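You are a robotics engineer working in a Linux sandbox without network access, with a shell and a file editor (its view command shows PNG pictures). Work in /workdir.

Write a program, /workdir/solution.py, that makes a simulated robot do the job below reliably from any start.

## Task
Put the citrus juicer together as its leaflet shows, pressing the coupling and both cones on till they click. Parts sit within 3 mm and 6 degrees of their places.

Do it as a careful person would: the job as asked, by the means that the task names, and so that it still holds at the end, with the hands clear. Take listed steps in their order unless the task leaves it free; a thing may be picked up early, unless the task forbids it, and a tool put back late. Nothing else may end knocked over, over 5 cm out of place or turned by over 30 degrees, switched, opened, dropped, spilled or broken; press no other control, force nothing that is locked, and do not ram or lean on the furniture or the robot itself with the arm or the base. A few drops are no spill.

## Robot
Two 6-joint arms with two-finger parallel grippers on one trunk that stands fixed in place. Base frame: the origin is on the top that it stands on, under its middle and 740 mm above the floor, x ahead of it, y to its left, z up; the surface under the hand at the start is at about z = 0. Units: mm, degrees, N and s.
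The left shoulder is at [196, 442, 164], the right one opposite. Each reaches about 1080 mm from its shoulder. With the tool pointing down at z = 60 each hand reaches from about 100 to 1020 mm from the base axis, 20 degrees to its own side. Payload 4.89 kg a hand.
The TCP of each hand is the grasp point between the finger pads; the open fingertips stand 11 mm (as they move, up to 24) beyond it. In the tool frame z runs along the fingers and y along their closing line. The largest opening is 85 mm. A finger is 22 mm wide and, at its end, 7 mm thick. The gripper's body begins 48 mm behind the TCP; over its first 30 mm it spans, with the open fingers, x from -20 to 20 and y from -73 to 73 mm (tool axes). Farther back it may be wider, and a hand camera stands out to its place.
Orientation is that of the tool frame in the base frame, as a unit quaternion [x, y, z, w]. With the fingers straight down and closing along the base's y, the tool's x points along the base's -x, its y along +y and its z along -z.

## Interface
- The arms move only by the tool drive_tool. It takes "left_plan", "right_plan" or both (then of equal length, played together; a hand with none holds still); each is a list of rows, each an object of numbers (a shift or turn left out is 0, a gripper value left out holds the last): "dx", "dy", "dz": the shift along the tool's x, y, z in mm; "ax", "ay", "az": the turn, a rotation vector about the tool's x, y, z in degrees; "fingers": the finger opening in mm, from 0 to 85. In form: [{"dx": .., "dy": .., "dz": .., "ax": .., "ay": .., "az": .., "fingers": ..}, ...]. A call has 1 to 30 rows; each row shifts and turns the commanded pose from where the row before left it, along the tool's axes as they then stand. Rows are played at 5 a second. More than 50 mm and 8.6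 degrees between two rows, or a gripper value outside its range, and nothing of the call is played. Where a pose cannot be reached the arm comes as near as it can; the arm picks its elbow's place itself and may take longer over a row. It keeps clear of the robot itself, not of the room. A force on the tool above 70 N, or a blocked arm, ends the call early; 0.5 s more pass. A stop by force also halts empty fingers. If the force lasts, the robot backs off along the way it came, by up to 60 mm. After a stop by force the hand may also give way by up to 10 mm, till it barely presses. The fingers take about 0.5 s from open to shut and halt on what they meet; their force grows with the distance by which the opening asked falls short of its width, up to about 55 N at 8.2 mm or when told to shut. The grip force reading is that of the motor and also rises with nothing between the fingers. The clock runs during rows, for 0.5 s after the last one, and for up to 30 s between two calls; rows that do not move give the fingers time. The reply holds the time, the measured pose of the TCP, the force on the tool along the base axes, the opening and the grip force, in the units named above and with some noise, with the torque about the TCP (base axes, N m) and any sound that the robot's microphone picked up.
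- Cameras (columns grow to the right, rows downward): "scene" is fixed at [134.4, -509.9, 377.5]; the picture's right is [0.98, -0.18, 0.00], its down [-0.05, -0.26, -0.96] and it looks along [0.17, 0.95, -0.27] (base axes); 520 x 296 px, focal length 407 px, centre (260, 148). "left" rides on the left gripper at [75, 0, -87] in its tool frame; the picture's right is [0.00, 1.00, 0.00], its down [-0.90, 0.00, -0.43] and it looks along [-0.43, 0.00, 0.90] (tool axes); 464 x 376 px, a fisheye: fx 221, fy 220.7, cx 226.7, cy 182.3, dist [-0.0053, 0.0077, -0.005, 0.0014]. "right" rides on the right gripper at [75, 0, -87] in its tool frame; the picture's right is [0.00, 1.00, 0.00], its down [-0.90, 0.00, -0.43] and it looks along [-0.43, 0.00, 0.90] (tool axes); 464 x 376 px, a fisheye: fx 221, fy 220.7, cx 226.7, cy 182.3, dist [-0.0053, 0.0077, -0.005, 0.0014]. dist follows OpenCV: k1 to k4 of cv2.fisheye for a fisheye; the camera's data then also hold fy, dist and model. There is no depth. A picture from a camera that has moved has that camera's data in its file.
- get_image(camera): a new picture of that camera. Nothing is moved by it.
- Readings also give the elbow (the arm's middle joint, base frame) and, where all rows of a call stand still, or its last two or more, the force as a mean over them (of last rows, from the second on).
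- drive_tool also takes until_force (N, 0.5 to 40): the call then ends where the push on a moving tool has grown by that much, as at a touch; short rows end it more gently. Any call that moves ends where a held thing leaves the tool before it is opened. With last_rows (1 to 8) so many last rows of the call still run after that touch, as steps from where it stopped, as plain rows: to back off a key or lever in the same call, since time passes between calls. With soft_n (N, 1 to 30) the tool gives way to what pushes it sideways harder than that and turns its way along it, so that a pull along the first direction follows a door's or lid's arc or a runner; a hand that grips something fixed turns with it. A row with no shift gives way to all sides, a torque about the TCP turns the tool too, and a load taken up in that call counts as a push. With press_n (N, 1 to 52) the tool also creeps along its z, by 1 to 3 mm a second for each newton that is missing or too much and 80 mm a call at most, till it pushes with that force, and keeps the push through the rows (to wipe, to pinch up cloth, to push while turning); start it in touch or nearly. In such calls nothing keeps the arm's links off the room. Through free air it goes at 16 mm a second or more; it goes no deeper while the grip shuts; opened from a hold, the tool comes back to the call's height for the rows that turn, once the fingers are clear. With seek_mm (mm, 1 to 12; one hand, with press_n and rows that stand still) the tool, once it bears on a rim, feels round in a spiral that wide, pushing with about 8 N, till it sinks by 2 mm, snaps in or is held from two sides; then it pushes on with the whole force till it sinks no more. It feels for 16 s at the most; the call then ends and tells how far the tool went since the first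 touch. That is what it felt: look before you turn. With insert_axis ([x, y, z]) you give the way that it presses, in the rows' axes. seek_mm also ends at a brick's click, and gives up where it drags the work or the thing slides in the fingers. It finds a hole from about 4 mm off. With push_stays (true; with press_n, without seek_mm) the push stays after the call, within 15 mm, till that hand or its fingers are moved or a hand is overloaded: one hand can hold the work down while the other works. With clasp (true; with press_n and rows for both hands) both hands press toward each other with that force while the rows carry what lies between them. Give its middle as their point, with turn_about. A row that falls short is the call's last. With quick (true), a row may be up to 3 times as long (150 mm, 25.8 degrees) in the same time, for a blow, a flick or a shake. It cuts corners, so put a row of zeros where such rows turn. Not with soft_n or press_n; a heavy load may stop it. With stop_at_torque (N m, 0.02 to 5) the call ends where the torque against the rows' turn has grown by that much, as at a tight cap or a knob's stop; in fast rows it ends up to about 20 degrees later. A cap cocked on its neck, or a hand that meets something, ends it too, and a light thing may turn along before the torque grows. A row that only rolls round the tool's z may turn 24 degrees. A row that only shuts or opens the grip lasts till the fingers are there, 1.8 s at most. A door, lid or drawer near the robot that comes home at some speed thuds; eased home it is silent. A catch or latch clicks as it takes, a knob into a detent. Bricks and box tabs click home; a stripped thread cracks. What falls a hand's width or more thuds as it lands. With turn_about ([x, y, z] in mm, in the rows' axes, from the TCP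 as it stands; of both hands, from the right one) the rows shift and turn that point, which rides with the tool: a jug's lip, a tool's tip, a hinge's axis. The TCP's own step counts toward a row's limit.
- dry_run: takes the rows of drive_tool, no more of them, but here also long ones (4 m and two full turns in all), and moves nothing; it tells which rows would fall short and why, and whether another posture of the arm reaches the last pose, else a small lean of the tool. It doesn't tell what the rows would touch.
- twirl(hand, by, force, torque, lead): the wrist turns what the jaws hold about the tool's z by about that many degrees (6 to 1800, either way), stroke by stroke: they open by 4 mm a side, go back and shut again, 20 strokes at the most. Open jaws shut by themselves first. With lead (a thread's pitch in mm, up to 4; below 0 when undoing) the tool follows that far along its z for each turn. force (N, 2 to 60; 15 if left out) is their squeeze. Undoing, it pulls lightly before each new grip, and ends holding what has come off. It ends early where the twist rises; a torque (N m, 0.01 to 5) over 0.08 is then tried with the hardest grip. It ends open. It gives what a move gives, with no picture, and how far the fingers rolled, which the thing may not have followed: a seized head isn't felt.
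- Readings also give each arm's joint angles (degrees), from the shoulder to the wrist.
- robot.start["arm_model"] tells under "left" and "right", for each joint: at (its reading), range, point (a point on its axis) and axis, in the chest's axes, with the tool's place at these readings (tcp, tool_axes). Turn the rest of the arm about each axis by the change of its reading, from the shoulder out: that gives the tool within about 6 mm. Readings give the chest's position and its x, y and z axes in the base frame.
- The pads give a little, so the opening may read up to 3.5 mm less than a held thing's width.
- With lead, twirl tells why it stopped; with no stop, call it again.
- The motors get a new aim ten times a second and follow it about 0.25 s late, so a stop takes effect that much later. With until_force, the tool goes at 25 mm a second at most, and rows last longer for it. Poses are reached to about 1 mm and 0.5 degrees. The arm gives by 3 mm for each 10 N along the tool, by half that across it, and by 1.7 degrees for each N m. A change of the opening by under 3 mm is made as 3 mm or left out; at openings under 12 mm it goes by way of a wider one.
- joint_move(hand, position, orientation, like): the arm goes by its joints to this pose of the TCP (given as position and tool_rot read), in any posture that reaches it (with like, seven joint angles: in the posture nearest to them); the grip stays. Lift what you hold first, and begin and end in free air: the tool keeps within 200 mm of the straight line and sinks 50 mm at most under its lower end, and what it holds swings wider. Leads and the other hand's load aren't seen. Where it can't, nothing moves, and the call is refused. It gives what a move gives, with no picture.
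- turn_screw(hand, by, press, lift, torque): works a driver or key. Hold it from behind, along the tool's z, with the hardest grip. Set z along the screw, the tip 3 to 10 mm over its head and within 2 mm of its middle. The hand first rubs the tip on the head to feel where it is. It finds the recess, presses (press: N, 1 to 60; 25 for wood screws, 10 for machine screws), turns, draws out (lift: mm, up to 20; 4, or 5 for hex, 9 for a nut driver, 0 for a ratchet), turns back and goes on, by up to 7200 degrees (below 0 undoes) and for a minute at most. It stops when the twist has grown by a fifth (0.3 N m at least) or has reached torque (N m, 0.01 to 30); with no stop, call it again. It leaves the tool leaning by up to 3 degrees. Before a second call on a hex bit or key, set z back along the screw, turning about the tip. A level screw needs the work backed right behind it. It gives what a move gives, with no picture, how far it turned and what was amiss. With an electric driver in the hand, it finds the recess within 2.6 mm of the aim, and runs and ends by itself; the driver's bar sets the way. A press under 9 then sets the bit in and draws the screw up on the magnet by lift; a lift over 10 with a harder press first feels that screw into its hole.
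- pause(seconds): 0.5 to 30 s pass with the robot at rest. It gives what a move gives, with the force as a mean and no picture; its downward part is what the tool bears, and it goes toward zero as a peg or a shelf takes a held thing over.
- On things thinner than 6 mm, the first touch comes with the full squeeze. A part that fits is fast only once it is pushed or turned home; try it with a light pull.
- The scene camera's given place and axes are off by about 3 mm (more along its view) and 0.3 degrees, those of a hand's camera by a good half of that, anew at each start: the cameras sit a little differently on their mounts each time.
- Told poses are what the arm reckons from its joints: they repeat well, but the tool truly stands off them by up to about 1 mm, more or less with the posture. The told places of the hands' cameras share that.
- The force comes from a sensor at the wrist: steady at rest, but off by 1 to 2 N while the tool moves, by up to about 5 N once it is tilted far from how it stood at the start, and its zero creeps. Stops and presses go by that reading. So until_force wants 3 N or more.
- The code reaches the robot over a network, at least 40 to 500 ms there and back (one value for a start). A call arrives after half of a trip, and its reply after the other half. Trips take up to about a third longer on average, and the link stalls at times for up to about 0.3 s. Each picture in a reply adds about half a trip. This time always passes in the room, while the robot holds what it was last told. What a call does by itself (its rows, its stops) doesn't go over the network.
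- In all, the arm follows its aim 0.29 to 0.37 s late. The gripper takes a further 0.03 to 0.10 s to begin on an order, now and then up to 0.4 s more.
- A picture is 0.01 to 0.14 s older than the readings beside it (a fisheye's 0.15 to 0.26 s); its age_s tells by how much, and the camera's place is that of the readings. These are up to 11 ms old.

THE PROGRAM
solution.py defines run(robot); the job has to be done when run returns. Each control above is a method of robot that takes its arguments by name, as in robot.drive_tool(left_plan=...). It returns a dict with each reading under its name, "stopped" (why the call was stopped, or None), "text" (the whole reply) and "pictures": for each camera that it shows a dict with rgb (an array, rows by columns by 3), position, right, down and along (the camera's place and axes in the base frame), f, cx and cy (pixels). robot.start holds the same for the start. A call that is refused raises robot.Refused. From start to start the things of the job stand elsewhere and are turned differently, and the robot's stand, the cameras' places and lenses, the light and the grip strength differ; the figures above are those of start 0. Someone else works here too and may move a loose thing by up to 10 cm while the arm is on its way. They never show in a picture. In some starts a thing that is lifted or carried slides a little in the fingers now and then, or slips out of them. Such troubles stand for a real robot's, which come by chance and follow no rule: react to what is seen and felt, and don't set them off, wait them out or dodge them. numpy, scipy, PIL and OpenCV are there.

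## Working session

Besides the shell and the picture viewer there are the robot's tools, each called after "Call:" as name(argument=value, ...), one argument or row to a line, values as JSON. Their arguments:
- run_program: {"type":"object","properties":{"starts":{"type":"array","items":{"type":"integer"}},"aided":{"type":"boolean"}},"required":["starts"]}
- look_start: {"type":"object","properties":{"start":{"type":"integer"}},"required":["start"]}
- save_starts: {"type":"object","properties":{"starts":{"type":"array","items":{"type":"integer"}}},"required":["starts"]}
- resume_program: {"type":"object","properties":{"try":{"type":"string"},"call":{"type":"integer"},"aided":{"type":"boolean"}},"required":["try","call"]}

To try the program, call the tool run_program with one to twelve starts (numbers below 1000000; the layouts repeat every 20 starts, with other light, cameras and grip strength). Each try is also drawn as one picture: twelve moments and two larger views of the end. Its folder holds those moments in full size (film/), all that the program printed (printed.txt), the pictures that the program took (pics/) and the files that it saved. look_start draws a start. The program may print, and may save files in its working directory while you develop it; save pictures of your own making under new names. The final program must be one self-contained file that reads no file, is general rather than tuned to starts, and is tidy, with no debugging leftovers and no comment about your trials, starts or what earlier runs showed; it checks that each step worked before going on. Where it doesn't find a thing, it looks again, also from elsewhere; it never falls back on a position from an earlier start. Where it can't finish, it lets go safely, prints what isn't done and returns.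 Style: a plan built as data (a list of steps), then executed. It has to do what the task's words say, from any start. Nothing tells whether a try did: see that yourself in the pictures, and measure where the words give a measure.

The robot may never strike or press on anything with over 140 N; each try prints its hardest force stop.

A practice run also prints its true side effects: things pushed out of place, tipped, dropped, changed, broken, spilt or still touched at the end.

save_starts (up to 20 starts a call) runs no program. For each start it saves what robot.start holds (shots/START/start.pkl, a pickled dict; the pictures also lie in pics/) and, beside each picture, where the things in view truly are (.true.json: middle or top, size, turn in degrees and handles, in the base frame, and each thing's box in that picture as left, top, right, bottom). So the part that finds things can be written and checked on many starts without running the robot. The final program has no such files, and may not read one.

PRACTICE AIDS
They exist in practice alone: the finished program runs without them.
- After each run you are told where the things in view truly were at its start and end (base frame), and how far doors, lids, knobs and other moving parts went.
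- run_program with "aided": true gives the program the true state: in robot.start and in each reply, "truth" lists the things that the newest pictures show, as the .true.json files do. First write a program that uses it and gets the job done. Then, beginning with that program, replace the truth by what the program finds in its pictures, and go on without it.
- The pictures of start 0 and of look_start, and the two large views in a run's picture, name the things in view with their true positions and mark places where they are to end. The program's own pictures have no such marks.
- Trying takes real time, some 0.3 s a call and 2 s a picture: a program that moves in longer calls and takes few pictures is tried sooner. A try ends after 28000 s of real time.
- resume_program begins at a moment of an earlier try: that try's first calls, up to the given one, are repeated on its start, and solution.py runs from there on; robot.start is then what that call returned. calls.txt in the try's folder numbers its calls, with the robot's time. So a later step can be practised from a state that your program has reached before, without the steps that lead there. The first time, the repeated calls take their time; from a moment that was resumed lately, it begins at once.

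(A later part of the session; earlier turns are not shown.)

```bash
cd /workdir && cat dev/see.py dev/eyes.py
```

```text
# Tints: weights of red, green and blue that set a part off from what lies behind it.
LIGHT, DARK = (0.33, 0.33, 0.33), (-0.33, -0.33, -0.33)
ORANGE, BLUE = (0.7, 0.0, -0.7), (-0.7, 0.0, 0.7)
YELLOW, GREEN = (-0.2, 0.8, -0.6), (-0.5, 0.8, -0.3)


class Look(NamedTuple):
    spot: tuple             # colour, radius and height by which the part is spotted from above
    outlines: list          # convex bodies, each with its tint (None where either side may be the lighter one)
    enough: float           # the match of the outlines from which on the part counts as seen
    marks: list = ()        # outlines that tell how it is turned
    facing: tuple = ()      # the side from which the marks show best


# Colours: ranges of hue, saturation and brightness, in shares of the bench's colour.
ANY = (-999, 999)
GREENISH = (75, 135), (0.3, 9), ANY
LOOKS = {
    BASKET: Look((None, 60.5, 25.5), [(lathe((62.6, 25.7)), LIGHT), (lathe((59.5, 25.5)), DARK), (lathe((6.8, 7.4)), DARK)], 0.17),
    BASE: Look((None, 52, 67.5), [(lathe((58, 5), (57.2, 54), (54.2, 67.5)), LIGHT), (lathe((54.2, 67.5)), LIGHT),
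                                  (lathe((50.1, 67)), DARK)], 0.21, [(box((-28, 28), (-58,), (24, 38)), DARK)], (0, -1, 0.8)),
    RING: Look((((5, 33), (0.2, 9), ANY), 44, 2), [(lathe((44.7, 0), (44.7, 3)), ORANGE), (lathe((11.2, 1.5)), BLUE)], 0.5,
               [(box((35.5, 41), (-8, 8), (2, 22)), None), (box((36, 41), (-8, 8), (21,)), LIGHT)], (-0.3, 0, 1)),
    LEMON: Look((((38, 64), (0.5, 9), ANY), 27, 14), [(lathe((28, 0), (27.3, 13), (22, 26), (13.6, 38), (2, 46)), YELLOW)], 0.55),
    LIME: Look((GREENISH, 20, 10), [(lathe((21.5, 0), (21.8, 2), (16.2, 18), (10.8, 27), (1.8, 34)), YELLOW)], 0.55),
    COVER: Look((GREENISH, 11, 58), [(lathe((10.5, 49), (10.2, 63.5)), GREEN)], 0.5),
    HOLDER: Look((((22, 58), (0.14, 0.5), (0.5, 9)), 25, 16),
                 [(box((-28, 28), (-22, 22), (0, 18)), ORANGE), (box((-28, 28), (-22, 22), (18,)), None)], 0.4),
    COUPLING: Look(((ANY, (-9, 0.45), (-9, 0.65)), 13, 13), [(lathe((10.6, 0), (10.6, 30)), DARK)], 0.55),
    PITCHER: Look((None, 56.5, 59.5), [(lathe((58.3, 59.5)), LIGHT), (lathe((54.8, 59.5)), DARK), (lathe((48.3, 2.5)), LIGHT),
                                       (lathe((15.2, 39.3)), LIGHT), (lathe((11.7, 39.3)), DARK)], 0.14,
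                  [(box((55, 82), (-3.5, 3.5), (13, 19.5)), LIGHT), (box((55, 91), (-2.5, 2.5), (12, 56)), LIGHT)], (0.3, 0.3, 1)),
    SPINDLE: Look((None, 5, 10), [(lathe((4, 0), (5, 16), (5, 40), (3, 54)), LIGHT)], 0.5)}
SOCKET, BORE = [(lathe((5.4, 30)), DARK)], [(lathe((3.7, 30)), DARK)]
PADS = [*((box((-9.6, 10.7), (side * 42.2, side * 44.4), (-27.2, 7.7)), DARK) for side in (-1, 1)),
        *((box((10.7,), (side * 44.4, side * 49.6), (-27.2, 7.7)), None) for side in (-1, 1))]


def outline(eye, points, spacing=2.5):
    """Evenly spaced points along the edge of a convex body as it is seen from the eye."""
    ahead = unit(points.mean(axis=0) - eye)
    rays = points - eye
    flat = rays @ np.linalg.svd([ahead])[2][1:].T / np.maximum(rays @ ahead, 1)[:, None]
    hull = cv2.convexHull((flat * 1000).astype(np.float32), returnPoints=False)[:, 0]
    hull = np.append(hull, hull[0])
    length = np.append(0, np.cumsum(np.linalg.norm(np.diff(flat[hull], axis=0), axis=1))) * np.linalg.norm(points.mean(axis=0) - eye)
    at = np.linspace(0, length[-1], int(np.clip(length[-1] / spacing, 16, 90)), endpoint=False)
    return np.stack([np.interp(at, length, points[hull, axis]) for axis in range(3)], axis=-1)


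def placed(pose, points):
    return pose[0][..., None, :] + points @ np.swapaxes(pose[1], -1, -2)


def finger_bodies(gap):
    tip, half = tip_reach(gap), gap / 2
    sizes = ((12, half - 0.5, half + 8, tip - 40, tip + 1), (14, half + 5, half + 15, tip - 50, tip - 14),
             (19, half, half + 32, tip - 70, tip - 41), (22, 0, 78, -82, -48))
    return [box((-wide, wide), side * np.linspace(inner, outer, 4), (back, front))
            for side in (-1, 1) for wide, inner, outer, back, front in sizes]


class View:
    """A hand camera's picture, the pose that it was taken from, and where in it nothing is in the way."""

    def __init__(self, picture, tool, mount):
        self.rgb = cv2.GaussianBlur(picture["rgb"].astype(np.float32), (0, 0), 0.9)
        self.tool = tool
        self.camera = tool[0] + tool[1] @ mount, np.array([picture[key] for key in ("right", "down", "along")]).T
        self.focal, self.centre = np.array([picture["f"], picture["fy"]]), np.array([picture["cx"], picture["cy"]])
        self.bend = [*picture["dist"][::-1], 1.0]
        rows, columns = np.indices(self.rgb.shape[:2])
        self.shown = (np.hypot(columns - self.centre[0], rows - self.centre[1]) < 1.04 * self.focal[0]).astype(np.uint8)
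        self.shown[[0, 1, -2, -1]] = self.shown[:, [0, 1, -2, -1]] = 0
        self.fields = {}

    def project(self, points):
        local = (points - self.camera[0]) @ self.camera[1]
        off = np.maximum(np.hypot(local[..., 0], local[..., 1]), 1e-9)
        angle = np.arctan2(off, local[..., 2])
        bent = angle * np.polyval(self.bend, np.minimum(angle, 1.3) ** 2)
        return local[..., :2] * (bent / off)[..., None] * self.focal + self.centre

    def sample(self, image, pixels):
        flat = np.asarray(pixels, np.float32).reshape(-1, pixels.shape[-2], 2)
        return cv2.remap(image, flat, None, cv2.INTER_LINEAR).reshape(pixels.shape[:-1] + image.shape[2:])

    def sees(self, points):
        return self.sample(self.shown, self.project(points)) > 0

    def hide(self, points):
        cv2.fillPoly(self.shown, [self.project(outline(self.camera[0], points)).round().astype(np.int32)], 0)

    def hide_balls(self, centres, radii):
        for centre, radius in zip(centres, radii):
            ray = centre - self.camera[0]
            if np.linalg.norm(ray) > radius + 20 and unit(ray) @ self.camera[1][:, 2] > 0:
                self.hide(centre + circle(1.1 * radius, 0, 12)[:, :2] @ np.linalg.svd([ray])[2][1:])

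    def slopes(self, tint):
        """The picture's gradient toward a tint, scaled so that all clear edges are about equally strong."""
        if tint not in self.fields:
            level = np.sqrt(self.rgb + 4) @ np.float32(tint)
            field = np.dstack([cv2.Scharr(level, -1, 1, 0), cv2.Scharr(level, -1, 0, 1)])
            size = np.linalg.norm(field, axis=-1)
            grain = np.percentile(size[self.shown > 0], 35)
            self.fields[tint] = field / (cv2.dilate(size, np.ones((5, 5))) + 3 * grain)[..., None]
        return self.fields[tint]

    def from_above(self, image, xs, ys, height=0.0):
        """The image as it would lie on a level plane, and how much each cell of that plane counts."""
        points = box(xs, ys, [height]).reshape(len(xs), len(ys), 3)
        pixels = self.project(points)
        steep = (self.camera[0][2] - height) / np.linalg.norm(points - self.camera[0], axis=-1)
        return self.sample(image, pixels), np.float32(self.sample(self.shown, pixels) * np.maximum(steep - 0.45, 0))

    def tones(self):
        """The picture in shares of the bench's own colour, which takes the light and the camera's cast out of it."""
        if "tones" not in self.fields:
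            colours, weights = self.from_above(self.rgb, np.arange(120, 500, 10), self.camera[0][1] + np.arange(-400, 400, 10))
            self.fields["tones"] = self.rgb / np.median(colours[weights >= 0.5 * weights.max()] + 1, axis=0)
        return self.fields["tones"]

    def likeness(self, colour):
        """How much each pixel is of a colour (ranges of hue, saturation and brightness), or else of a light line."""
        if colour is None:
            level = np.sqrt(self.rgb.mean(axis=-1))
            ridge = level - cv2.GaussianBlur(level, (0, 0), 1.5)
            return np.tanh(ridge / (3 * np.median(np.abs(ridge[self.shown > 0]))))
        values = cv2.cvtColor(self.tones(), cv2.COLOR_RGB2HSV)
        low, high = np.float32(colour).T
        return np.clip(0.5 + np.minimum(values - low, high - values) / np.float32([10, 0.08, 0.2]), 0, 1).min(axis=-1)

    def matches(self, looks, pose, moves):
        """How well the outlines lie on edges of the picture after each small move, and how many of their points show."""
        total, count = np.zeros(len(moves[0])), 0
        for body, tint in looks:
            points = outline((self.camera[0] - pose[0]) @ pose[1], body)
            pixels = self.project(placed(pose, points))
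            normals = unit(np.roll(pixels, -1, axis=0) - np.roll(pixels, 1, axis=0))[:, ::-1] * [1, -1]
            normals *= -np.sign(((pixels - pixels.mean(axis=0)) * normals).sum())
            seen = self.sample(self.shown, pixels) > 0
            if seen.any():
                moved = self.project(placed(compose(pose, moves), points[seen]))
                along = (self.sample(self.slopes(tint or LIGHT), moved) * normals[seen]).sum(axis=-1)
                total += (along if tint else 1.3 * np.abs(along) - 0.3).sum(axis=-1)
                count += seen.sum()
        return total, count


STILL = np.zeros((1, 3)), np.eye(3)[None]


def match(views, looks, pose, moves=STILL):
    totals, counts = zip(*(view.matches(looks, pose, moves) for view in views))
    return sum(totals) / (sum(counts) + 5)


def fit(views, looks, pose, spans, pivot=np.zeros(3)):
    """Shifts and turns a pose within the spans (rows of a shift and a turn in its own axes) till its outlines match."""
    spans = np.array(spans, float)
    nearest = min(np.linalg.norm(view.camera[0] - pose[0]) / view.focal[0] for view in views)
    size = max(np.linalg.norm(body - pivot, axis=1).max() for body, _ in looks)
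    reach = np.linalg.norm(spans[:, :3], axis=1) + size * np.radians(np.linalg.norm(spans[:, 3:], axis=1))
    counts = np.ceil(reach / (1.5 * nearest)).astype(int)
    for _ in range(4):
        steps = box(*(np.linspace(-1, 1, 2 * count + 1) for count in counts)) @ spans
        turns = turn(steps[:, 3:])
        moves = steps[:, :3] + pivot - turns @ pivot, turns
        scores = match(views, looks, pose, moves)
        pose = compose(pose, pick_out(moves, scores.argmax()))
        spans, counts = 1.1 * spans / counts[:, None], np.full(len(spans), 2)
    return pose, scores.max()


CELL = 3.0


def mosaic(views, image_of, xs, ys, height=0.0):
    flat = [view.from_above(image_of(view), xs, ys, height) for view in views]
    return sum(cue * weight for cue, weight in flat) / (sum(weight for _, weight in flat) + 0.02)


def sightings(views, spot, xs, ys, level, count=4):
    """The likeliest places of a spot (colour, radius, height) above a level: a disc of the colour, or a ring of edges."""
    colour, radius, height = spot
    offsets = CELL * np.arange(-int(radius / CELL) - 6, int(radius / CELL) + 7)
    distance = np.hypot(offsets, offsets[:, None])
    inside = np.abs(distance - radius) < 2 if colour is None else distance < radius
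    around = np.abs(distance - radius - (7 if colour is None else 11)) < 4
    cue = mosaic(views, lambda view: view.likeness(colour), xs, ys, level + height)
    score = cv2.filter2D(cue, -1, inside / inside.sum() - around / around.sum())
    peaks = np.argwhere(score >= cv2.dilate(score, np.ones((15, 15))))
    peaks = sorted(peaks, key=lambda peak: -score[tuple(peak)])[:count]
    return [(xs[i], ys[j], score[i, j]) for i, j in peaks]


def bench_edge(views):
    """Where the dark joint between the bench and the wall on the left runs, if it shows."""
    xs, ys = np.arange(130, 560, CELL), np.arange(400, 1300, CELL)
    total, count = np.zeros((2, len(ys)))
    for view in views:
        light, weight = view.from_above(view.tones().mean(axis=-1), xs, ys)
        weight = cv2.erode(weight, np.ones((1, 11)))
        dip = np.minimum(np.roll(light, 4, axis=1), np.roll(light, -4, axis=1)) - light
        total += (weight * np.clip(dip / 0.06, -1, 1)).sum(axis=0)
        count += weight.sum(axis=0)
    score = total / (count + 3)
    return ys[score.argmax()], score.max()


def leaflet_place(views, edge):
    """The front edge and the middle of the white leaflet that stands behind the parts."""
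    xs, ys = np.arange(420, 640, CELL), np.arange(edge - 800, edge, CELL)
    light = mosaic(views, lambda view: view.tones().min(axis=-1), xs, ys)
    step = np.clip(np.roll(light, -2, axis=0) - np.roll(light, 2, axis=0), 0, 0.3) / 0.3
    step = cv2.dilate(step, np.ones((3, 1)))[3:-3]
    along = np.abs(CELL * np.arange(-85, 86))
    score = ndimage.correlate1d(step, np.where(along < 210, 1.0, -1.0) / (420 / CELL), axis=1, mode="constant")
    i, j = np.unravel_index(score.argmax(), score.shape)
    return xs[i + 3], ys[j], score[i, j]


YAWS = np.arange(0, 360, 2.0)


def bearings(view, marks, position):
    """For each yaw, how well an upright part's marks match, and how many of their points show."""
    moves = np.zeros((5, 3)), turn(YAWS[:5, None] * UP) @ rz(-YAWS[2])
    result = np.zeros((2, len(YAWS)))
    for first in range(0, len(YAWS), 5):
        result[0, first:first + 5], result[1, first:first + 5] = view.matches(marks, (position, rz(YAWS[first + 2])), moves)
    return result


def lettering(view, position):
    """The same for the dark brand name on the band round the motor base."""
    band = np.stack([circle(57.8, height, len(YAWS)) for height in range(16, 47)]) @ rz(90)
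    rays = view.camera[0] - position - band[15]
    sharpness = (unit(rays) * unit(band[15] * [1, 1, 0])).sum(axis=-1) * view.focal[0] / np.linalg.norm(rays, axis=-1)
    weight = view.sees(position + band[6:-6]).all(axis=0) * np.clip(4 * sharpness - 1, 0, 1)
    light = view.sample(view.rgb, view.project(position + band)).mean(axis=-1) + 1
    dark = np.clip((1 - light / ndimage.grey_closing(light, (11, 1)))[11:20].max(axis=0) / 0.13, 0, 1)
    return 55 * ndimage.uniform_filter1d([weight * (2 * dark - 1), weight], 29, mode="wrap")


def socket_turn(view, pose):
    """By how much the coupling's hexagon socket is turned against the pose."""
    light = view.sample(view.rgb, view.project(placed(pose, circle(5.2, 30, 60)))).mean(axis=-1)
    return -np.angle(np.fft.rfft(light)[6], deg=True) / 6


STATIONS = (("right", -280), ("right", -100), *(("left", y) for y in (80, 250, 420, 590, 760, 880)))


def body_of(part, pose):
    return placed(pose, np.vstack([body for body, _ in LOOKS[part].outlines]))


def refine(part, views, pose, shift, swing):
    """The part's pose on its level that fits the views best, and its match."""
    spans = np.column_stack([shift * pose[1][:2], np.zeros((2, 3))])
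    if part is HOLDER or is_lying(pose):
        spans = np.vstack([spans, [0, 0, 0, *(swing * pose[1][2])]])
    return fit(views, LOOKS[part].outlines, pose, spans, part.height / 2 * UP)


def guesses(part, x, y, level):
    if part is SPINDLE:
        return [lying(part, x, y, yaw) for yaw in range(0, 360, 60)]
    if part is COUPLING:
        return [standing(x, y), *(lying(part, x, y, yaw) for yaw in (0, 60, 120))]
    return [standing(x, y, yaw, level) for yaw in ((0, 60, 120) if part is HOLDER else (0,))]


class Eyes(Planner):
    def __init__(self, robot):
        super().__init__(robot)
        self.held = None
        self.latest, self.mounts = {}, {}
        self.clues = {}
        self.oriented = set()

    def calibrate(self, hand, picture, tool):
        """Finds where the camera truly sits on the gripper from how the open fingers show in its picture."""
        told = (picture["position"] - tool[0]) @ tool[1]
        pads, score = fit([View(picture, tool, told)], PADS, tool, np.eye(3, 6) * 7)
        self.mounts[hand] = told - (score > 0.45) * (pads[0] - tool[0]) @ tool[1]

    def viewfinder(self, hand):
        """The hand's latest view, less what its fingers and its load hide."""
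        view = View(*self.latest[hand], self.mounts[hand])
        for body in finger_bodies(self.gap(hand)):
            view.hide(placed(view.tool, body))
        if self.held and self.held.hand == hand and self.held.part is not PITCHER:
            pose = compose(view.tool, inverse(self.held.grasp.tools))
            view.hide(1.06 * (body_of(self.held.part, pose) - pose[0]) + pose[0])
        return view

    def look(self, hand):
        self.settle(hand)
        self.latest[hand] = self.listen(self.robot.get_image(camera=hand))["pictures"][hand], self.pose(hand)
        if hand not in self.mounts:
            self.calibrate(hand, *self.latest[hand])
        view = self.viewfinder(hand)
        centres, radii = joined([*self.shape(hand)[:5], *self.shape(self.other(hand)), (MAST[None, :, :3], MAST[:, 3])])
        view.hide_balls(centres[0], radii)
        return view

    def vantages(self, hand, points, toward, distances, axes, count=3000):
        """Tool poses from which the hand's camera sees the points from about that side, each with a price."""
        middle, ways = points.mean(axis=0), unit(toward + self.random.normal(0, 0.3, (count, 3)))
        distance = self.random.uniform(*distances, count)
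        if axes is None:
            spin, lean = self.random.uniform((0, -45), (360, 45), (count, 2)).T
            axes = turn(spin[:, None] * UP) @ turn(lean[:, None] * [0, 1, 0]) @ DOWN
        axes = np.broadcast_to(axes, (count, 3, 3))
        tools = middle + distance[:, None] * ways - axes @ self.mounts[hand], axes
        view = self.viewfinder(hand)
        in_view = placed(view.tool, (points[::len(points) // 24 + 1] - tools[0][:, None]) @ axes)
        aside = np.linalg.norm(view.project(in_view.mean(axis=1)) - view.centre, axis=-1)
        shown = view.sees(in_view).mean(axis=-1)
        joints = self.arms[hand].joints(*tools)
        prices = (30 * (1 - shown) + aside / 60 + distance / 25 + np.degrees(np.arccos(np.minimum(ways @ toward, 1))) / 4
                  + np.abs(joints - self.joints(hand)) @ [1, 1, 1, 0.5, 0.5, 0.3] / 50)
        fair = np.flatnonzero((shown > 0.6) & np.isfinite(prices) & self.open_to(hand, joints))
        sightlines = middle + np.linspace(25, 150, 12)[:, None] * ways[fair, None]
        clear, height = self.margins(hand, joints[fair], self.gap(hand), self.loads[hand], partner=False)
        open_view = self.room.from_things(sightlines, 0, self.room.things_at(middle)) > 0
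        fair = fair[(clear > 8) & (height > HEADROOM - 20) & open_view]
        return [(prices[i], hand, pick_out(tools, i)) for i in fair]

    def inspect(self, points, toward, distances, hands=HANDS, axes=None):
        """A view of the points from about that side, or None where no hand gets there."""
        options = [option for hand in hands if hand in self.mounts for option in self.vantages(hand, points, unit(toward), distances, axes)]
        for _, hand, tool in sorted(options, key=lambda option: option[0])[:4]:
            if self.travel(hand, tool):
                return self.look(hand)
        return None

    def survey(self):
        """Looks along the bench for the wall, the leaflet and the parts."""
        for hand in HANDS:
            self.line(hand, (np.maximum(self.pose(hand)[0], [-np.inf, -np.inf, 340]), DOWN), fingers=85)
        self.room.wall = max(self.room.wall, self.pose("left")[0][1] + 130)
        views = []
        for hand, y in STATIONS:
            station = np.array([370.0, y, 330]), ry(12) @ DOWN
            if self.slack(hand, self.arms[hand].joints(*station), 85, partner=False)[0] >= 0 and self.travel(hand, station):
                views.append(self.look(hand))
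                edge, score = bench_edge(views)
                self.room.wall = edge + 10 if score > 0.3 else max(self.room.wall, y + 330)
        front, middle, score = leaflet_place(views, self.room.wall - 10)
        if score < 0.5:
            raise Trouble("the leaflet isn't to be seen")
        self.room.leaflet, self.room.right_end = (front, middle), self.room.wall - 960
        for part in [part for part in LOOKS if part is not SPINDLE and not self.find(part, views)]:
            self.search(part, np.array([350, middle, 0]))

    def take_note(self, part, pose):
        """Notes a measured pose; what stands in or on the part goes with it."""
        if part in self.fitted and part in self.where and np.linalg.norm(pose[0] - self.where[part][0]) > 6:
            for other in self.fitted:
                if other is not part:
                    self.note(other, (np.append(pose[0][:2], other.seat), self.where[other][1]))
                self.forget_turn(other)
        self.note(part, pose)
        if part is HOLDER:
            self.note(SPINDLE, raised(pose, HOLDER_FLOOR))

    def forget_turn(self, part):
        self.oriented.discard(part)
        self.clues.pop(part, None)

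    def track(self, part, view):
        """Measures the part near its noted place; tells whether it is there."""
        pose, score = refine(part, [view], self.where[part], 8, 12)
        if score > LOOKS[part].enough:
            if unit(view.camera[0] - raised(pose, part.height)[0])[2] > 0.6:
                self.take_note(part, pose)
            self.weigh(part, [view], pose[0])
        return score > LOOKS[part].enough

    def find(self, part, views):
        """Seeks the part all over the views; tells whether it was found."""
        level = part.seat if part in self.fitted else 0.0
        xs, ys = np.arange(40, 625, CELL), np.arange(self.room.wall - 945, self.room.wall - 20, CELL)
        others = self.fitted if part in self.fitted else (part, SPINDLE)
        found = []
        for x, y, strength in sightings(views, LOOKS[part].spot, xs, ys, level, 6):
            place = np.array([[x, y, level + 1]])
            near = sorted((view for view in views if view.sees(place)[0]), key=lambda view: np.linalg.norm(view.camera[0] - place))[:3]
            free = min(self.room.from_things(place[None], -4, others)[0], self.room.from_fixtures(place[None], part.radius - 25)[0],
                       *(math.dist(arm.root[:2], (x, y)) - 110 for arm in self.arms.values()))
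            if near and strength > 0.35 and free > 0:
                fits = [refine(part, near, guess, 8, 35) for guess in guesses(part, x, y, level)]
                found += [(score + 0.2 * strength, pose, near) for pose, score in fits if score > LOOKS[part].enough]
        if found:
            _, pose, near = max(found, key=lambda entry: entry[0])
            self.forget_turn(part)
            self.take_note(part, pose)
            self.weigh(part, near, pose[0])
        return bool(found)

    def search(self, part, near):
        """Looks for a part that has gone astray, from near where it was lost outward."""
        places = box((230, 430), np.arange(self.room.wall - 150, self.room.right_end + 50, -170), [0])
        for place in [near * [1, 1, 0], *sorted(places, key=lambda place: np.linalg.norm(place - near))]:
            view = self.inspect(place + circle(80, 0), UP, (250, 340))
            if view and self.find(part, [view]):
                return
        raise Trouble(f"the {part.name} isn't to be seen")

    def stand_in(self, part):
        """The bright spindle hardly shows when it stands, so it is measured by what it stands in."""
        if part is not SPINDLE or is_lying(self.where[part]):
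            return part
        return HOLDER if self.where[part][0][2] < HOLDER.height else BASE

    def sight(self, part, hands=HANDS, axes=None):
        """Measures the part from above its noted place; returns the view that showed it."""
        for _ in range(3):
            view = self.inspect(body_of(part, self.where[part]), UP, (170, 290), hands, axes)
            if view and (self.track(part, view) or self.find(part, [view])):
                return view
        return None

    def locate(self, hand, part):
        """Measures the part from where the hand stands; where it isn't to be seen, it is sought."""
        part = self.stand_in(part)
        view = self.look(hand)
        if not self.track(part, view) and not self.find(part, [view]):
            self.search(part, self.where[part][0])

    def weigh(self, part, views, position):
        """Adds what the views show of the part's turn to the earlier clues."""
        if not LOOKS[part].marks or part is BASE and part in self.oriented:
            return
        news = sum(lettering(view, position) if part is BASE else bearings(view, LOOKS[part].marks, position) for view in views)
        total, count = self.clues[part] = news + 0.7 * self.clues.get(part, 0)
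        score = total / (count + 20)
        best = score.argmax()
        rivals = score[np.abs(wrap(YAWS - YAWS[best])) > (70 if part is BASE else 14)]
        sure = score[best] - rivals.max(initial=0) > 0.08 and count[best] > 30
        if sure or part not in self.oriented:
            self.note(part, (self.where[part][0], rz(YAWS[best])))
        if sure:
            self.oriented.add(part)

    def orient(self, part):
        """Looks at the part from more sides till it is known how it is turned."""
        tried = np.zeros(len(YAWS))
        for attempt in range(7):
            if part in self.oriented:
                break
            if part is COUPLING:
                self.read_coupling(attempt)
            elif LOOKS[part].marks:
                total, count = self.clues.get(part, np.zeros((2, len(YAWS))))
                hope = (total - 0.15 * count) / (count + 20) - tried
                pose = self.where[part][0], rz(YAWS[(hope + ndimage.uniform_filter1d(hope, 45, mode="wrap") / 10).argmax()])
                tried += 0.1 * (np.abs(wrap(YAWS - yaw_of(pose))) < 30)
                view = self.inspect(placed(pose, LOOKS[part].marks[0][0]), pose[1] @ LOOKS[part].facing, (170, 280))
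                if view and not self.track(part, view) and not self.sight(part):
                    self.search(part, pose[0])
        self.oriented.add(part)

    def read_coupling(self, attempt):
        """Looks into an end of the coupling to tell the hexagon socket from the round bore."""
        pose = self.where[COUPLING]
        if pose[1][2, 2] < -0.5 or is_lying(pose) and attempt % 2:
            pose = compose(pose, end_for_end(COUPLING))
        view = self.inspect(placed(pose, circle(12, 30)), pose[1][:, 2] + 0.6 * UP, (135, 210))
        if view is None:
            return
        seen, score = fit([view], LOOKS[COUPLING].outlines, pose, np.eye(2, 6) * 5)
        (socket, wide), (_, narrow) = (fit([view], hole, seen, np.eye(2, 6) * 1.5) for hole in (SOCKET, BORE))
        if score < 0.4:
            if not self.sight(COUPLING):
                self.search(COUPLING, pose[0])
        elif abs(wide - narrow) > 0.08:
            pose = pose if is_lying(pose) else (pose[0], pose[1] @ rz(socket_turn(view, socket)))
            self.note(COUPLING, pose if wide > narrow or COUPLING in self.fitted else compose(pose, end_for_end(COUPLING)))
            self.oriented.add(COUPLING)
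```

```bash
cd /workdir && cat dev/job.py
```

```text
class Held(NamedTuple):
    hand: str
    part: Part
    grasp: Grasps


class Job(Eyes):
    def __init__(self, robot):
        super().__init__(robot)
        self.lost, self.corrections = set(), []
        self.clicks_before = 0

    def approach(self, part):
        """Brings a hand over the part until the plan and what the camera sees there agree."""
        for _ in range(6):
            if part in KEYS:
                self.orient(KEYS[part][0])
            self.orient(part)
            carry, planned = self.choose(part), self.where[part]
            tool = compose(planned, carry.grasp.tools)
            self.reach(carry.hand, raised(tool, 45, 45), carry.grasp.opening, [tool])
            self.locate(carry.hand, part)
            still_fits = self.worth(carry.hand, part, self.where[part], carry.grasp.only(None))[0] > -np.inf
            if still_fits and part in self.oriented and max(apart(planned, self.where[part])) < 10:
                return carry
        raise Trouble(f"the {part.name} keeps moving")

    def pick(self, part):
        hand, grasp, goal, to_seat = self.approach(part)
        self.line(hand, raised(compose(self.where[part], grasp.tools), 45), fingers=grasp.opening)
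        if not self.track(self.stand_in(part), self.look(hand)):
            raise Trouble(f"the {part.name} has moved")
        pose = self.where[part]
        tool = compose(pose, grasp.tools)
        self.line(hand, raised(tool, 36))
        self.feel(hand, tool, 4)
        miss = (self.pose(hand)[0] - tool[0]) @ tool[1]
        if np.linalg.norm(miss) < 3:
            self.grip(hand, 0)
        if abs(self.gap(hand) - grasp.width) > 3.5:
            self.grip(hand, grasp.opening)
            self.shift(hand, 80, 20)
            self.forget_turn(part)
            self.locate(hand, part)
            if part is SPINDLE and apart(pose, self.where[part])[0] < 3:
                self.search(part, pose[0])
            raise Trouble(f"the fingers didn't get hold of the {part.name}")
        grasp = grasp._replace(tools=compose(grasp.tools, (miss * [1, 0, 1], np.eye(3))))
        balls = balls_of(part)
        self.loads[hand] = np.column_stack([(balls[:, :3] - grasp.tools[0]) @ grasp.tools[1], balls[:, 3]])
        self.held = Held(hand, part, grasp)
        del self.room.posts[part]
        self.shift(hand, 32, 8)
        self.shift(hand, 78, 26)
        self.check_hold()
        return goal, to_seat

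    def holds(self):
        return self.gap(self.held.hand) > self.held.grasp.width - 4

    def check_hold(self):
        if not self.holds():
            raise Trouble(f"the {self.held.part.name} slipped out of the fingers")

    def let_go(self, pose):
        hand, part, grasp = self.held
        self.grip(hand, grasp.width + 8)
        self.loads[hand], self.held = (), None
        self.note(part, pose)
        self.clues.pop(part, None)
        self.shift(hand, 45, 12)

    def set_down(self, rest):
        hand, part, grasp = self.held
        tool = compose(rest, grasp.tools)
        self.reach(hand, raised(tool, 110), then=[tool])
        self.line(hand, raised(tool, 25), 25)
        self.feel(hand, raised(tool, -4), 2)
        self.check_hold()
        self.let_go(rest)

    def put_back(self):
        """Empties the hand: sets its part down on a free place, or notes where it fell."""
        hand, part, grasp = self.held
        self.grip(hand, 0)
        pose = compose(self.pose(hand), inverse(grasp.tools))
        if not self.holds():
            self.loads[hand], self.held = (), None
            self.where[part] = pose
            self.lost.add(part)
            self.grip(hand, grasp.width + 8)
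            return self.shift(hand, 50, 12)
        if self.room.from_things(pose[0][None, None], 0)[0] < 0:
            self.shift(hand, 90, 10)
        rests = [rest for spot in self.spots(part, self.where[part][0])[:60] for rest in self.resting_poses(part, spot)]
        if part is COUPLING:
            rests += [standing(*middle_of(part, rest)[:2], yaw_of(rest)) for rest in rests]
        if part is SPINDLE:
            holder = self.where[HOLDER]
            rests = [standing(*holder[0][:2], yaw_of(holder) + yaw, HOLDER_FLOOR) for yaw in range(0, 360, 60)] + rests
        for rest in rests:
            if self.worth(hand, part, rest, grasp.only(None))[0] > -np.inf:
                return self.set_down(rest)
        raise Trouble(f"there is no place to put the {part.name} down")

    def retrieve(self, part):
        """Finds a part that has fallen: in the seat or the holder under it, or else on the bench."""
        fell = self.where[part][0]
        self.forget_turn(part)
        if part is SPINDLE and np.linalg.norm((fell - self.where[HOLDER][0])[:2]) < 5:
            return self.take_note(HOLDER, self.where[HOLDER])
        if np.linalg.norm((fell - self.where[BASE][0])[:2]) < (5 if part is SPINDLE else 30):
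            self.note(part, standing(*self.where[BASE][0][:2], yaw_of(self.where[part]), part.seat))
            if part is SPINDLE or self.sight(part):
                return
        self.search(part, fell)

    def push(self, hand, limit, zero, depth):
        """Presses down in short steps, giving way to the side, until something clicks or the force reaches the limit."""
        clicks, lowest = self.clicks, self.pose(hand)[0][2] - depth
        for _ in range(int(limit / 3 + depth)):
            force = self.force(hand) - zero
            if self.clicks > clicks or force[2] > limit or self.pose(hand)[0][2] < lowest:
                break
            position, axes = self.aims[hand]
            if self.follow(hand, [(position + np.append(0.1 * force[:2], -min(limit / 4, 1.5)), axes)]):
                break
        self.follow(hand, straight(self.aims[hand], raised(self.pose(hand), 0.2), 5))

    def sink(self, tool, zero):
        """Lowers the held part until it bears on something; returns how far it is short of its seat."""
        hand, part, _ = self.held
        short = self.lower(tool)
        if short > 1.5:
            self.push(hand, min(part.bears, 10), zero, short + 1)
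        if part is SPINDLE and self.pose(hand)[0][2] - tool[0][2] > part.entered:
            self.wiggle()
            self.lower(tool)
        return self.pose(hand)[0][2] - tool[0][2]

    def lower(self, tool):
        hand, part, _ = self.held
        position, axes = self.aims[hand]
        self.feel(hand, (np.append(position[:2], tool[0][2] - 4), axes), min(part.bears / 4, 2.5))
        self.check_hold()
        return self.pose(hand)[0][2] - tool[0][2]

    def wiggle(self):
        """Turns the spindle to and fro under a light push until its hexagon drops in."""
        hand, _, grasp = self.held
        start = self.pose(hand)
        spindle = compose(raised(start, -2), inverse(grasp.tools))
        for angle in (5, 10, 0, -5, -10, -16, -22, -28, -34, -20, -6, 8, 16, 22, 28, 34, 17, 0):
            pose = compose((spindle[0], rz(angle) @ spindle[1]), grasp.tools)
            if self.slack(hand, self.arms[hand].joints(*pose), self.gap(hand), skip=self.fitted)[0] > -3:
                self.line(hand, pose)
            if self.pose(hand)[0][2] < start[0][2] - 1.2:
                break

    def slide(self, tool):
        """How far the held part has slid down in the fingers, felt by touching it down on the rim beside its seat."""
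        hand, part, _ = self.held
        depth = part.entry - part.seat
        self.shift(hand, depth + 2, 5)
        self.line(hand, (self.aims[hand][0] + 4 * unit(tool[1][:, 1]), tool[1]))
        return max(self.lower(tool) - depth, 0)

    def tap_about(self, tool, zero):
        """Taps the held part down at places ever farther from the aim until it goes in."""
        hand, part, _ = self.held
        rim = self.pose(hand)[0][2]
        for count in range(part not in (RING, COVER), 45):
            level = self.pose(hand)[0][2]
            rim = level if level < rim - 12 else max(rim, level)
            above = max(rim, tool[0][2] + part.entry - part.seat) + 2
            spot = tool[0] + 0.5 * math.sqrt(count) * rz(137.5 * count)[:, 0]
            stops = [(self.aims[hand][0], above)] * 2 + [(spot, above)] * 2 + [(spot, rim + 0.5)] + [(spot, rim - 1.3)] * 2
            self.follow(hand, [(np.append(place[:2], height), tool[1]) for place, height in stops])
            self.check_hold()
            if self.pose(hand)[0][2] < rim - 0.7 and self.sink(tool, zero) < part.entered:
                break
        return self.pose(hand)[0][2] - tool[0][2]

    def insert(self, seat):
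        """Puts the held part into its seat."""
        hand, part, grasp = self.held
        host = BASKET if BASKET in self.fitted else BASE
        if not self.sight(host, [hand], seat[1] @ grasp.tools[1]):
            self.search(host, self.where[host][0])
        if np.linalg.norm((self.where[host][0] - seat[0])[:2]) > 10:
            raise Trouble("the juicer has moved")
        seat = np.append(self.where[host][0][:2], part.seat), seat[1]
        tool = compose(seat, grasp.tools)
        clear = max(done.seat + done.height for done in self.fitted) + 14 - part.seat
        self.reach(hand, raised(tool, max(clear, 70)), then=[tool])
        self.line(hand, raised(tool, clear), 25)
        self.settle(hand)
        self.check_hold()
        zero = self.force(hand)
        self.line(hand, raised(tool, clear - 2))
        self.feel(hand, raised(tool, part.entry - part.seat + 4), 4)
        short = self.sink(tool, zero)
        if part in (RING, COVER) and short > 3:
            tool = raised(tool, self.slide(tool))
            short = self.pose(hand)[0][2] - tool[0][2]
        if short > part.entered:
            short = self.tap_about(tool, zero)
        if part.click_at and self.clicks == self.clicks_before and short < part.entered:
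            self.push(hand, part.bears, zero, short + 6)
        if not -3.5 < short < (part.entered if part.click_at else min(part.entered, 4)):
            self.line(hand, raised(self.pose(hand), clear + 20 - short), 10)
            raise Trouble(f"the {part.name} didn't go in")
        self.let_go((seat[0], compose(self.pose(hand), inverse(grasp.tools))[1] if part is SPINDLE else seat[1]))

    def press_home(self, part):
        """Presses on the part's top with the fingertips until it clicks."""
        gap, height = part.click_at
        presses = upright_grasps((0, 0, height), range(0, 360, 15), part.leans, gap, False)
        tools = compose(self.where[part], presses.tools)
        worth = {hand: self.room_for(hand, tools, gap, [part, *self.fitted]) - presses.prices - self.detour(hand, tools)
                 - np.linalg.norm(self.pose(hand)[0] - self.where[part][0]) / 30 for hand in HANDS}
        hand = max(HANDS, key=lambda hand: worth[hand].max())
        tool = pick_out(tools, worth[hand].argmax())
        self.reach(hand, raised(tool, 45), gap, [tool])
        self.settle(hand)
        zero, clicks = self.force(hand), self.clicks
        self.line(hand, raised(tool, 18))
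        self.feel(hand, raised(tool, -4), 2.5)
        self.push(hand, 55, zero, 12)
        self.grip(hand, gap + 10)
        self.shift(hand, 45)
        if self.clicks == clicks:
            raise Trouble(f"the {part.name} didn't click")

    def check_seat(self, part):
        """Looks whether the part sits in the juicer; one that is a little off is set anew."""
        seat = self.where[part]
        view = self.sight(self.stand_in(part))
        if view is None:
            self.lost.add(part)
        if view is None or abs(self.where[part][0][2] - part.seat) > 1:
            raise Trouble(f"the {part.name} isn't in its seat")
        distance, angle = apart(seat, self.where[part])
        if not part.click_at and max(distance - 3.5, angle - 3) > 1.5 * self.corrections.count(part):
            self.corrections.append(part)
            raise Trouble(f"the {part.name} sits askew")

    def persist(self, attempt, part=None):
        """Repeats an attempt till it reports success; after a mishap the hand is emptied and the part found again."""
        for _ in range(12):
            try:
                if self.held:
                    self.put_back()
                if part in self.lost:
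                    self.retrieve(part)
                    self.lost.remove(part)
                if attempt(part):
                    self.dead_ends = {hand: [] for hand in HANDS}
                    return
            except Trouble as trouble:
                print(f"Trying again: {trouble}.")
        raise Trouble("twelve tries have failed")

    def try_to_bring(self, part):
        if self.ahead(part).picks(part):
            return True
        self.set_down(self.pick(part)[0])
        return False

    def try_to_fit(self, part):
        def clicked():
            return part.click_at and self.clicks > self.clicks_before and abs(self.where[part][0][2] - part.seat) < 1

        if not clicked():
            goal, to_seat = self.pick(part)
            if not to_seat:
                self.set_down(goal)
                return False
            self.clicks_before = self.clicks
            self.insert(goal)
        if part.click_at and not clicked():
            self.press_home(part)
        self.check_seat(part)
        return True

    def try_to_rise(self, _):
        for hand in HANDS:
            if self.pose(hand)[0][2] < 260:
                self.travel(hand, raised(self.pose(hand), 260 - self.pose(hand)[0][2]))
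        return True

    def gather(self):
        """Moves the parts that the growing juicer would cut off from the arms."""
        self.orient(BASE)
        for part in ORDER[ORDER.index(PITCHER):]:
            self.persist(self.try_to_bring, part)

    def fit(self, part):
        self.clicks_before = self.clicks
        self.persist(self.try_to_fit, part)
        self.fitted.append(part)
        if part is COUPLING:
            self.forget_turn(part)

    def stand_clear(self):
        self.persist(self.try_to_rise)


PLAN = [
    ("find the parts", Job.survey),
    ("bring the parts within reach", Job.gather),
    ("press the drive coupling onto the motor base", Job.fit, COUPLING),
    ("put the drive spindle into the coupling", Job.fit, SPINDLE),
    ("set the juice pitcher on the base", Job.fit, PITCHER),
    ("hang the pulp basket into the pitcher", Job.fit, BASKET),
    ("lay the pulp control ring into the basket", Job.fit, RING),
    ("press the lime cone onto the spindle", Job.fit, LIME),
    ("press the lemon cone onto the lime cone", Job.fit, LEMON),
    ("put the dust cover on", Job.fit, COVER),
]


def run(robot):
    job = Job(robot)
    left = list(PLAN)
    try:
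        while left:
            _, step, *arguments = left[0]
            step(job, *arguments)
            left.pop(0)
    except (Trouble, robot.Refused) as trouble:
        print(f"Stopped: {trouble}.")
    try:
        job.stand_clear()
    except (Trouble, robot.Refused) as trouble:
        print(f"The hands aren't clear: {trouble}.")
    for words, *_ in left:
        print(f"Not done: {words}.")
```

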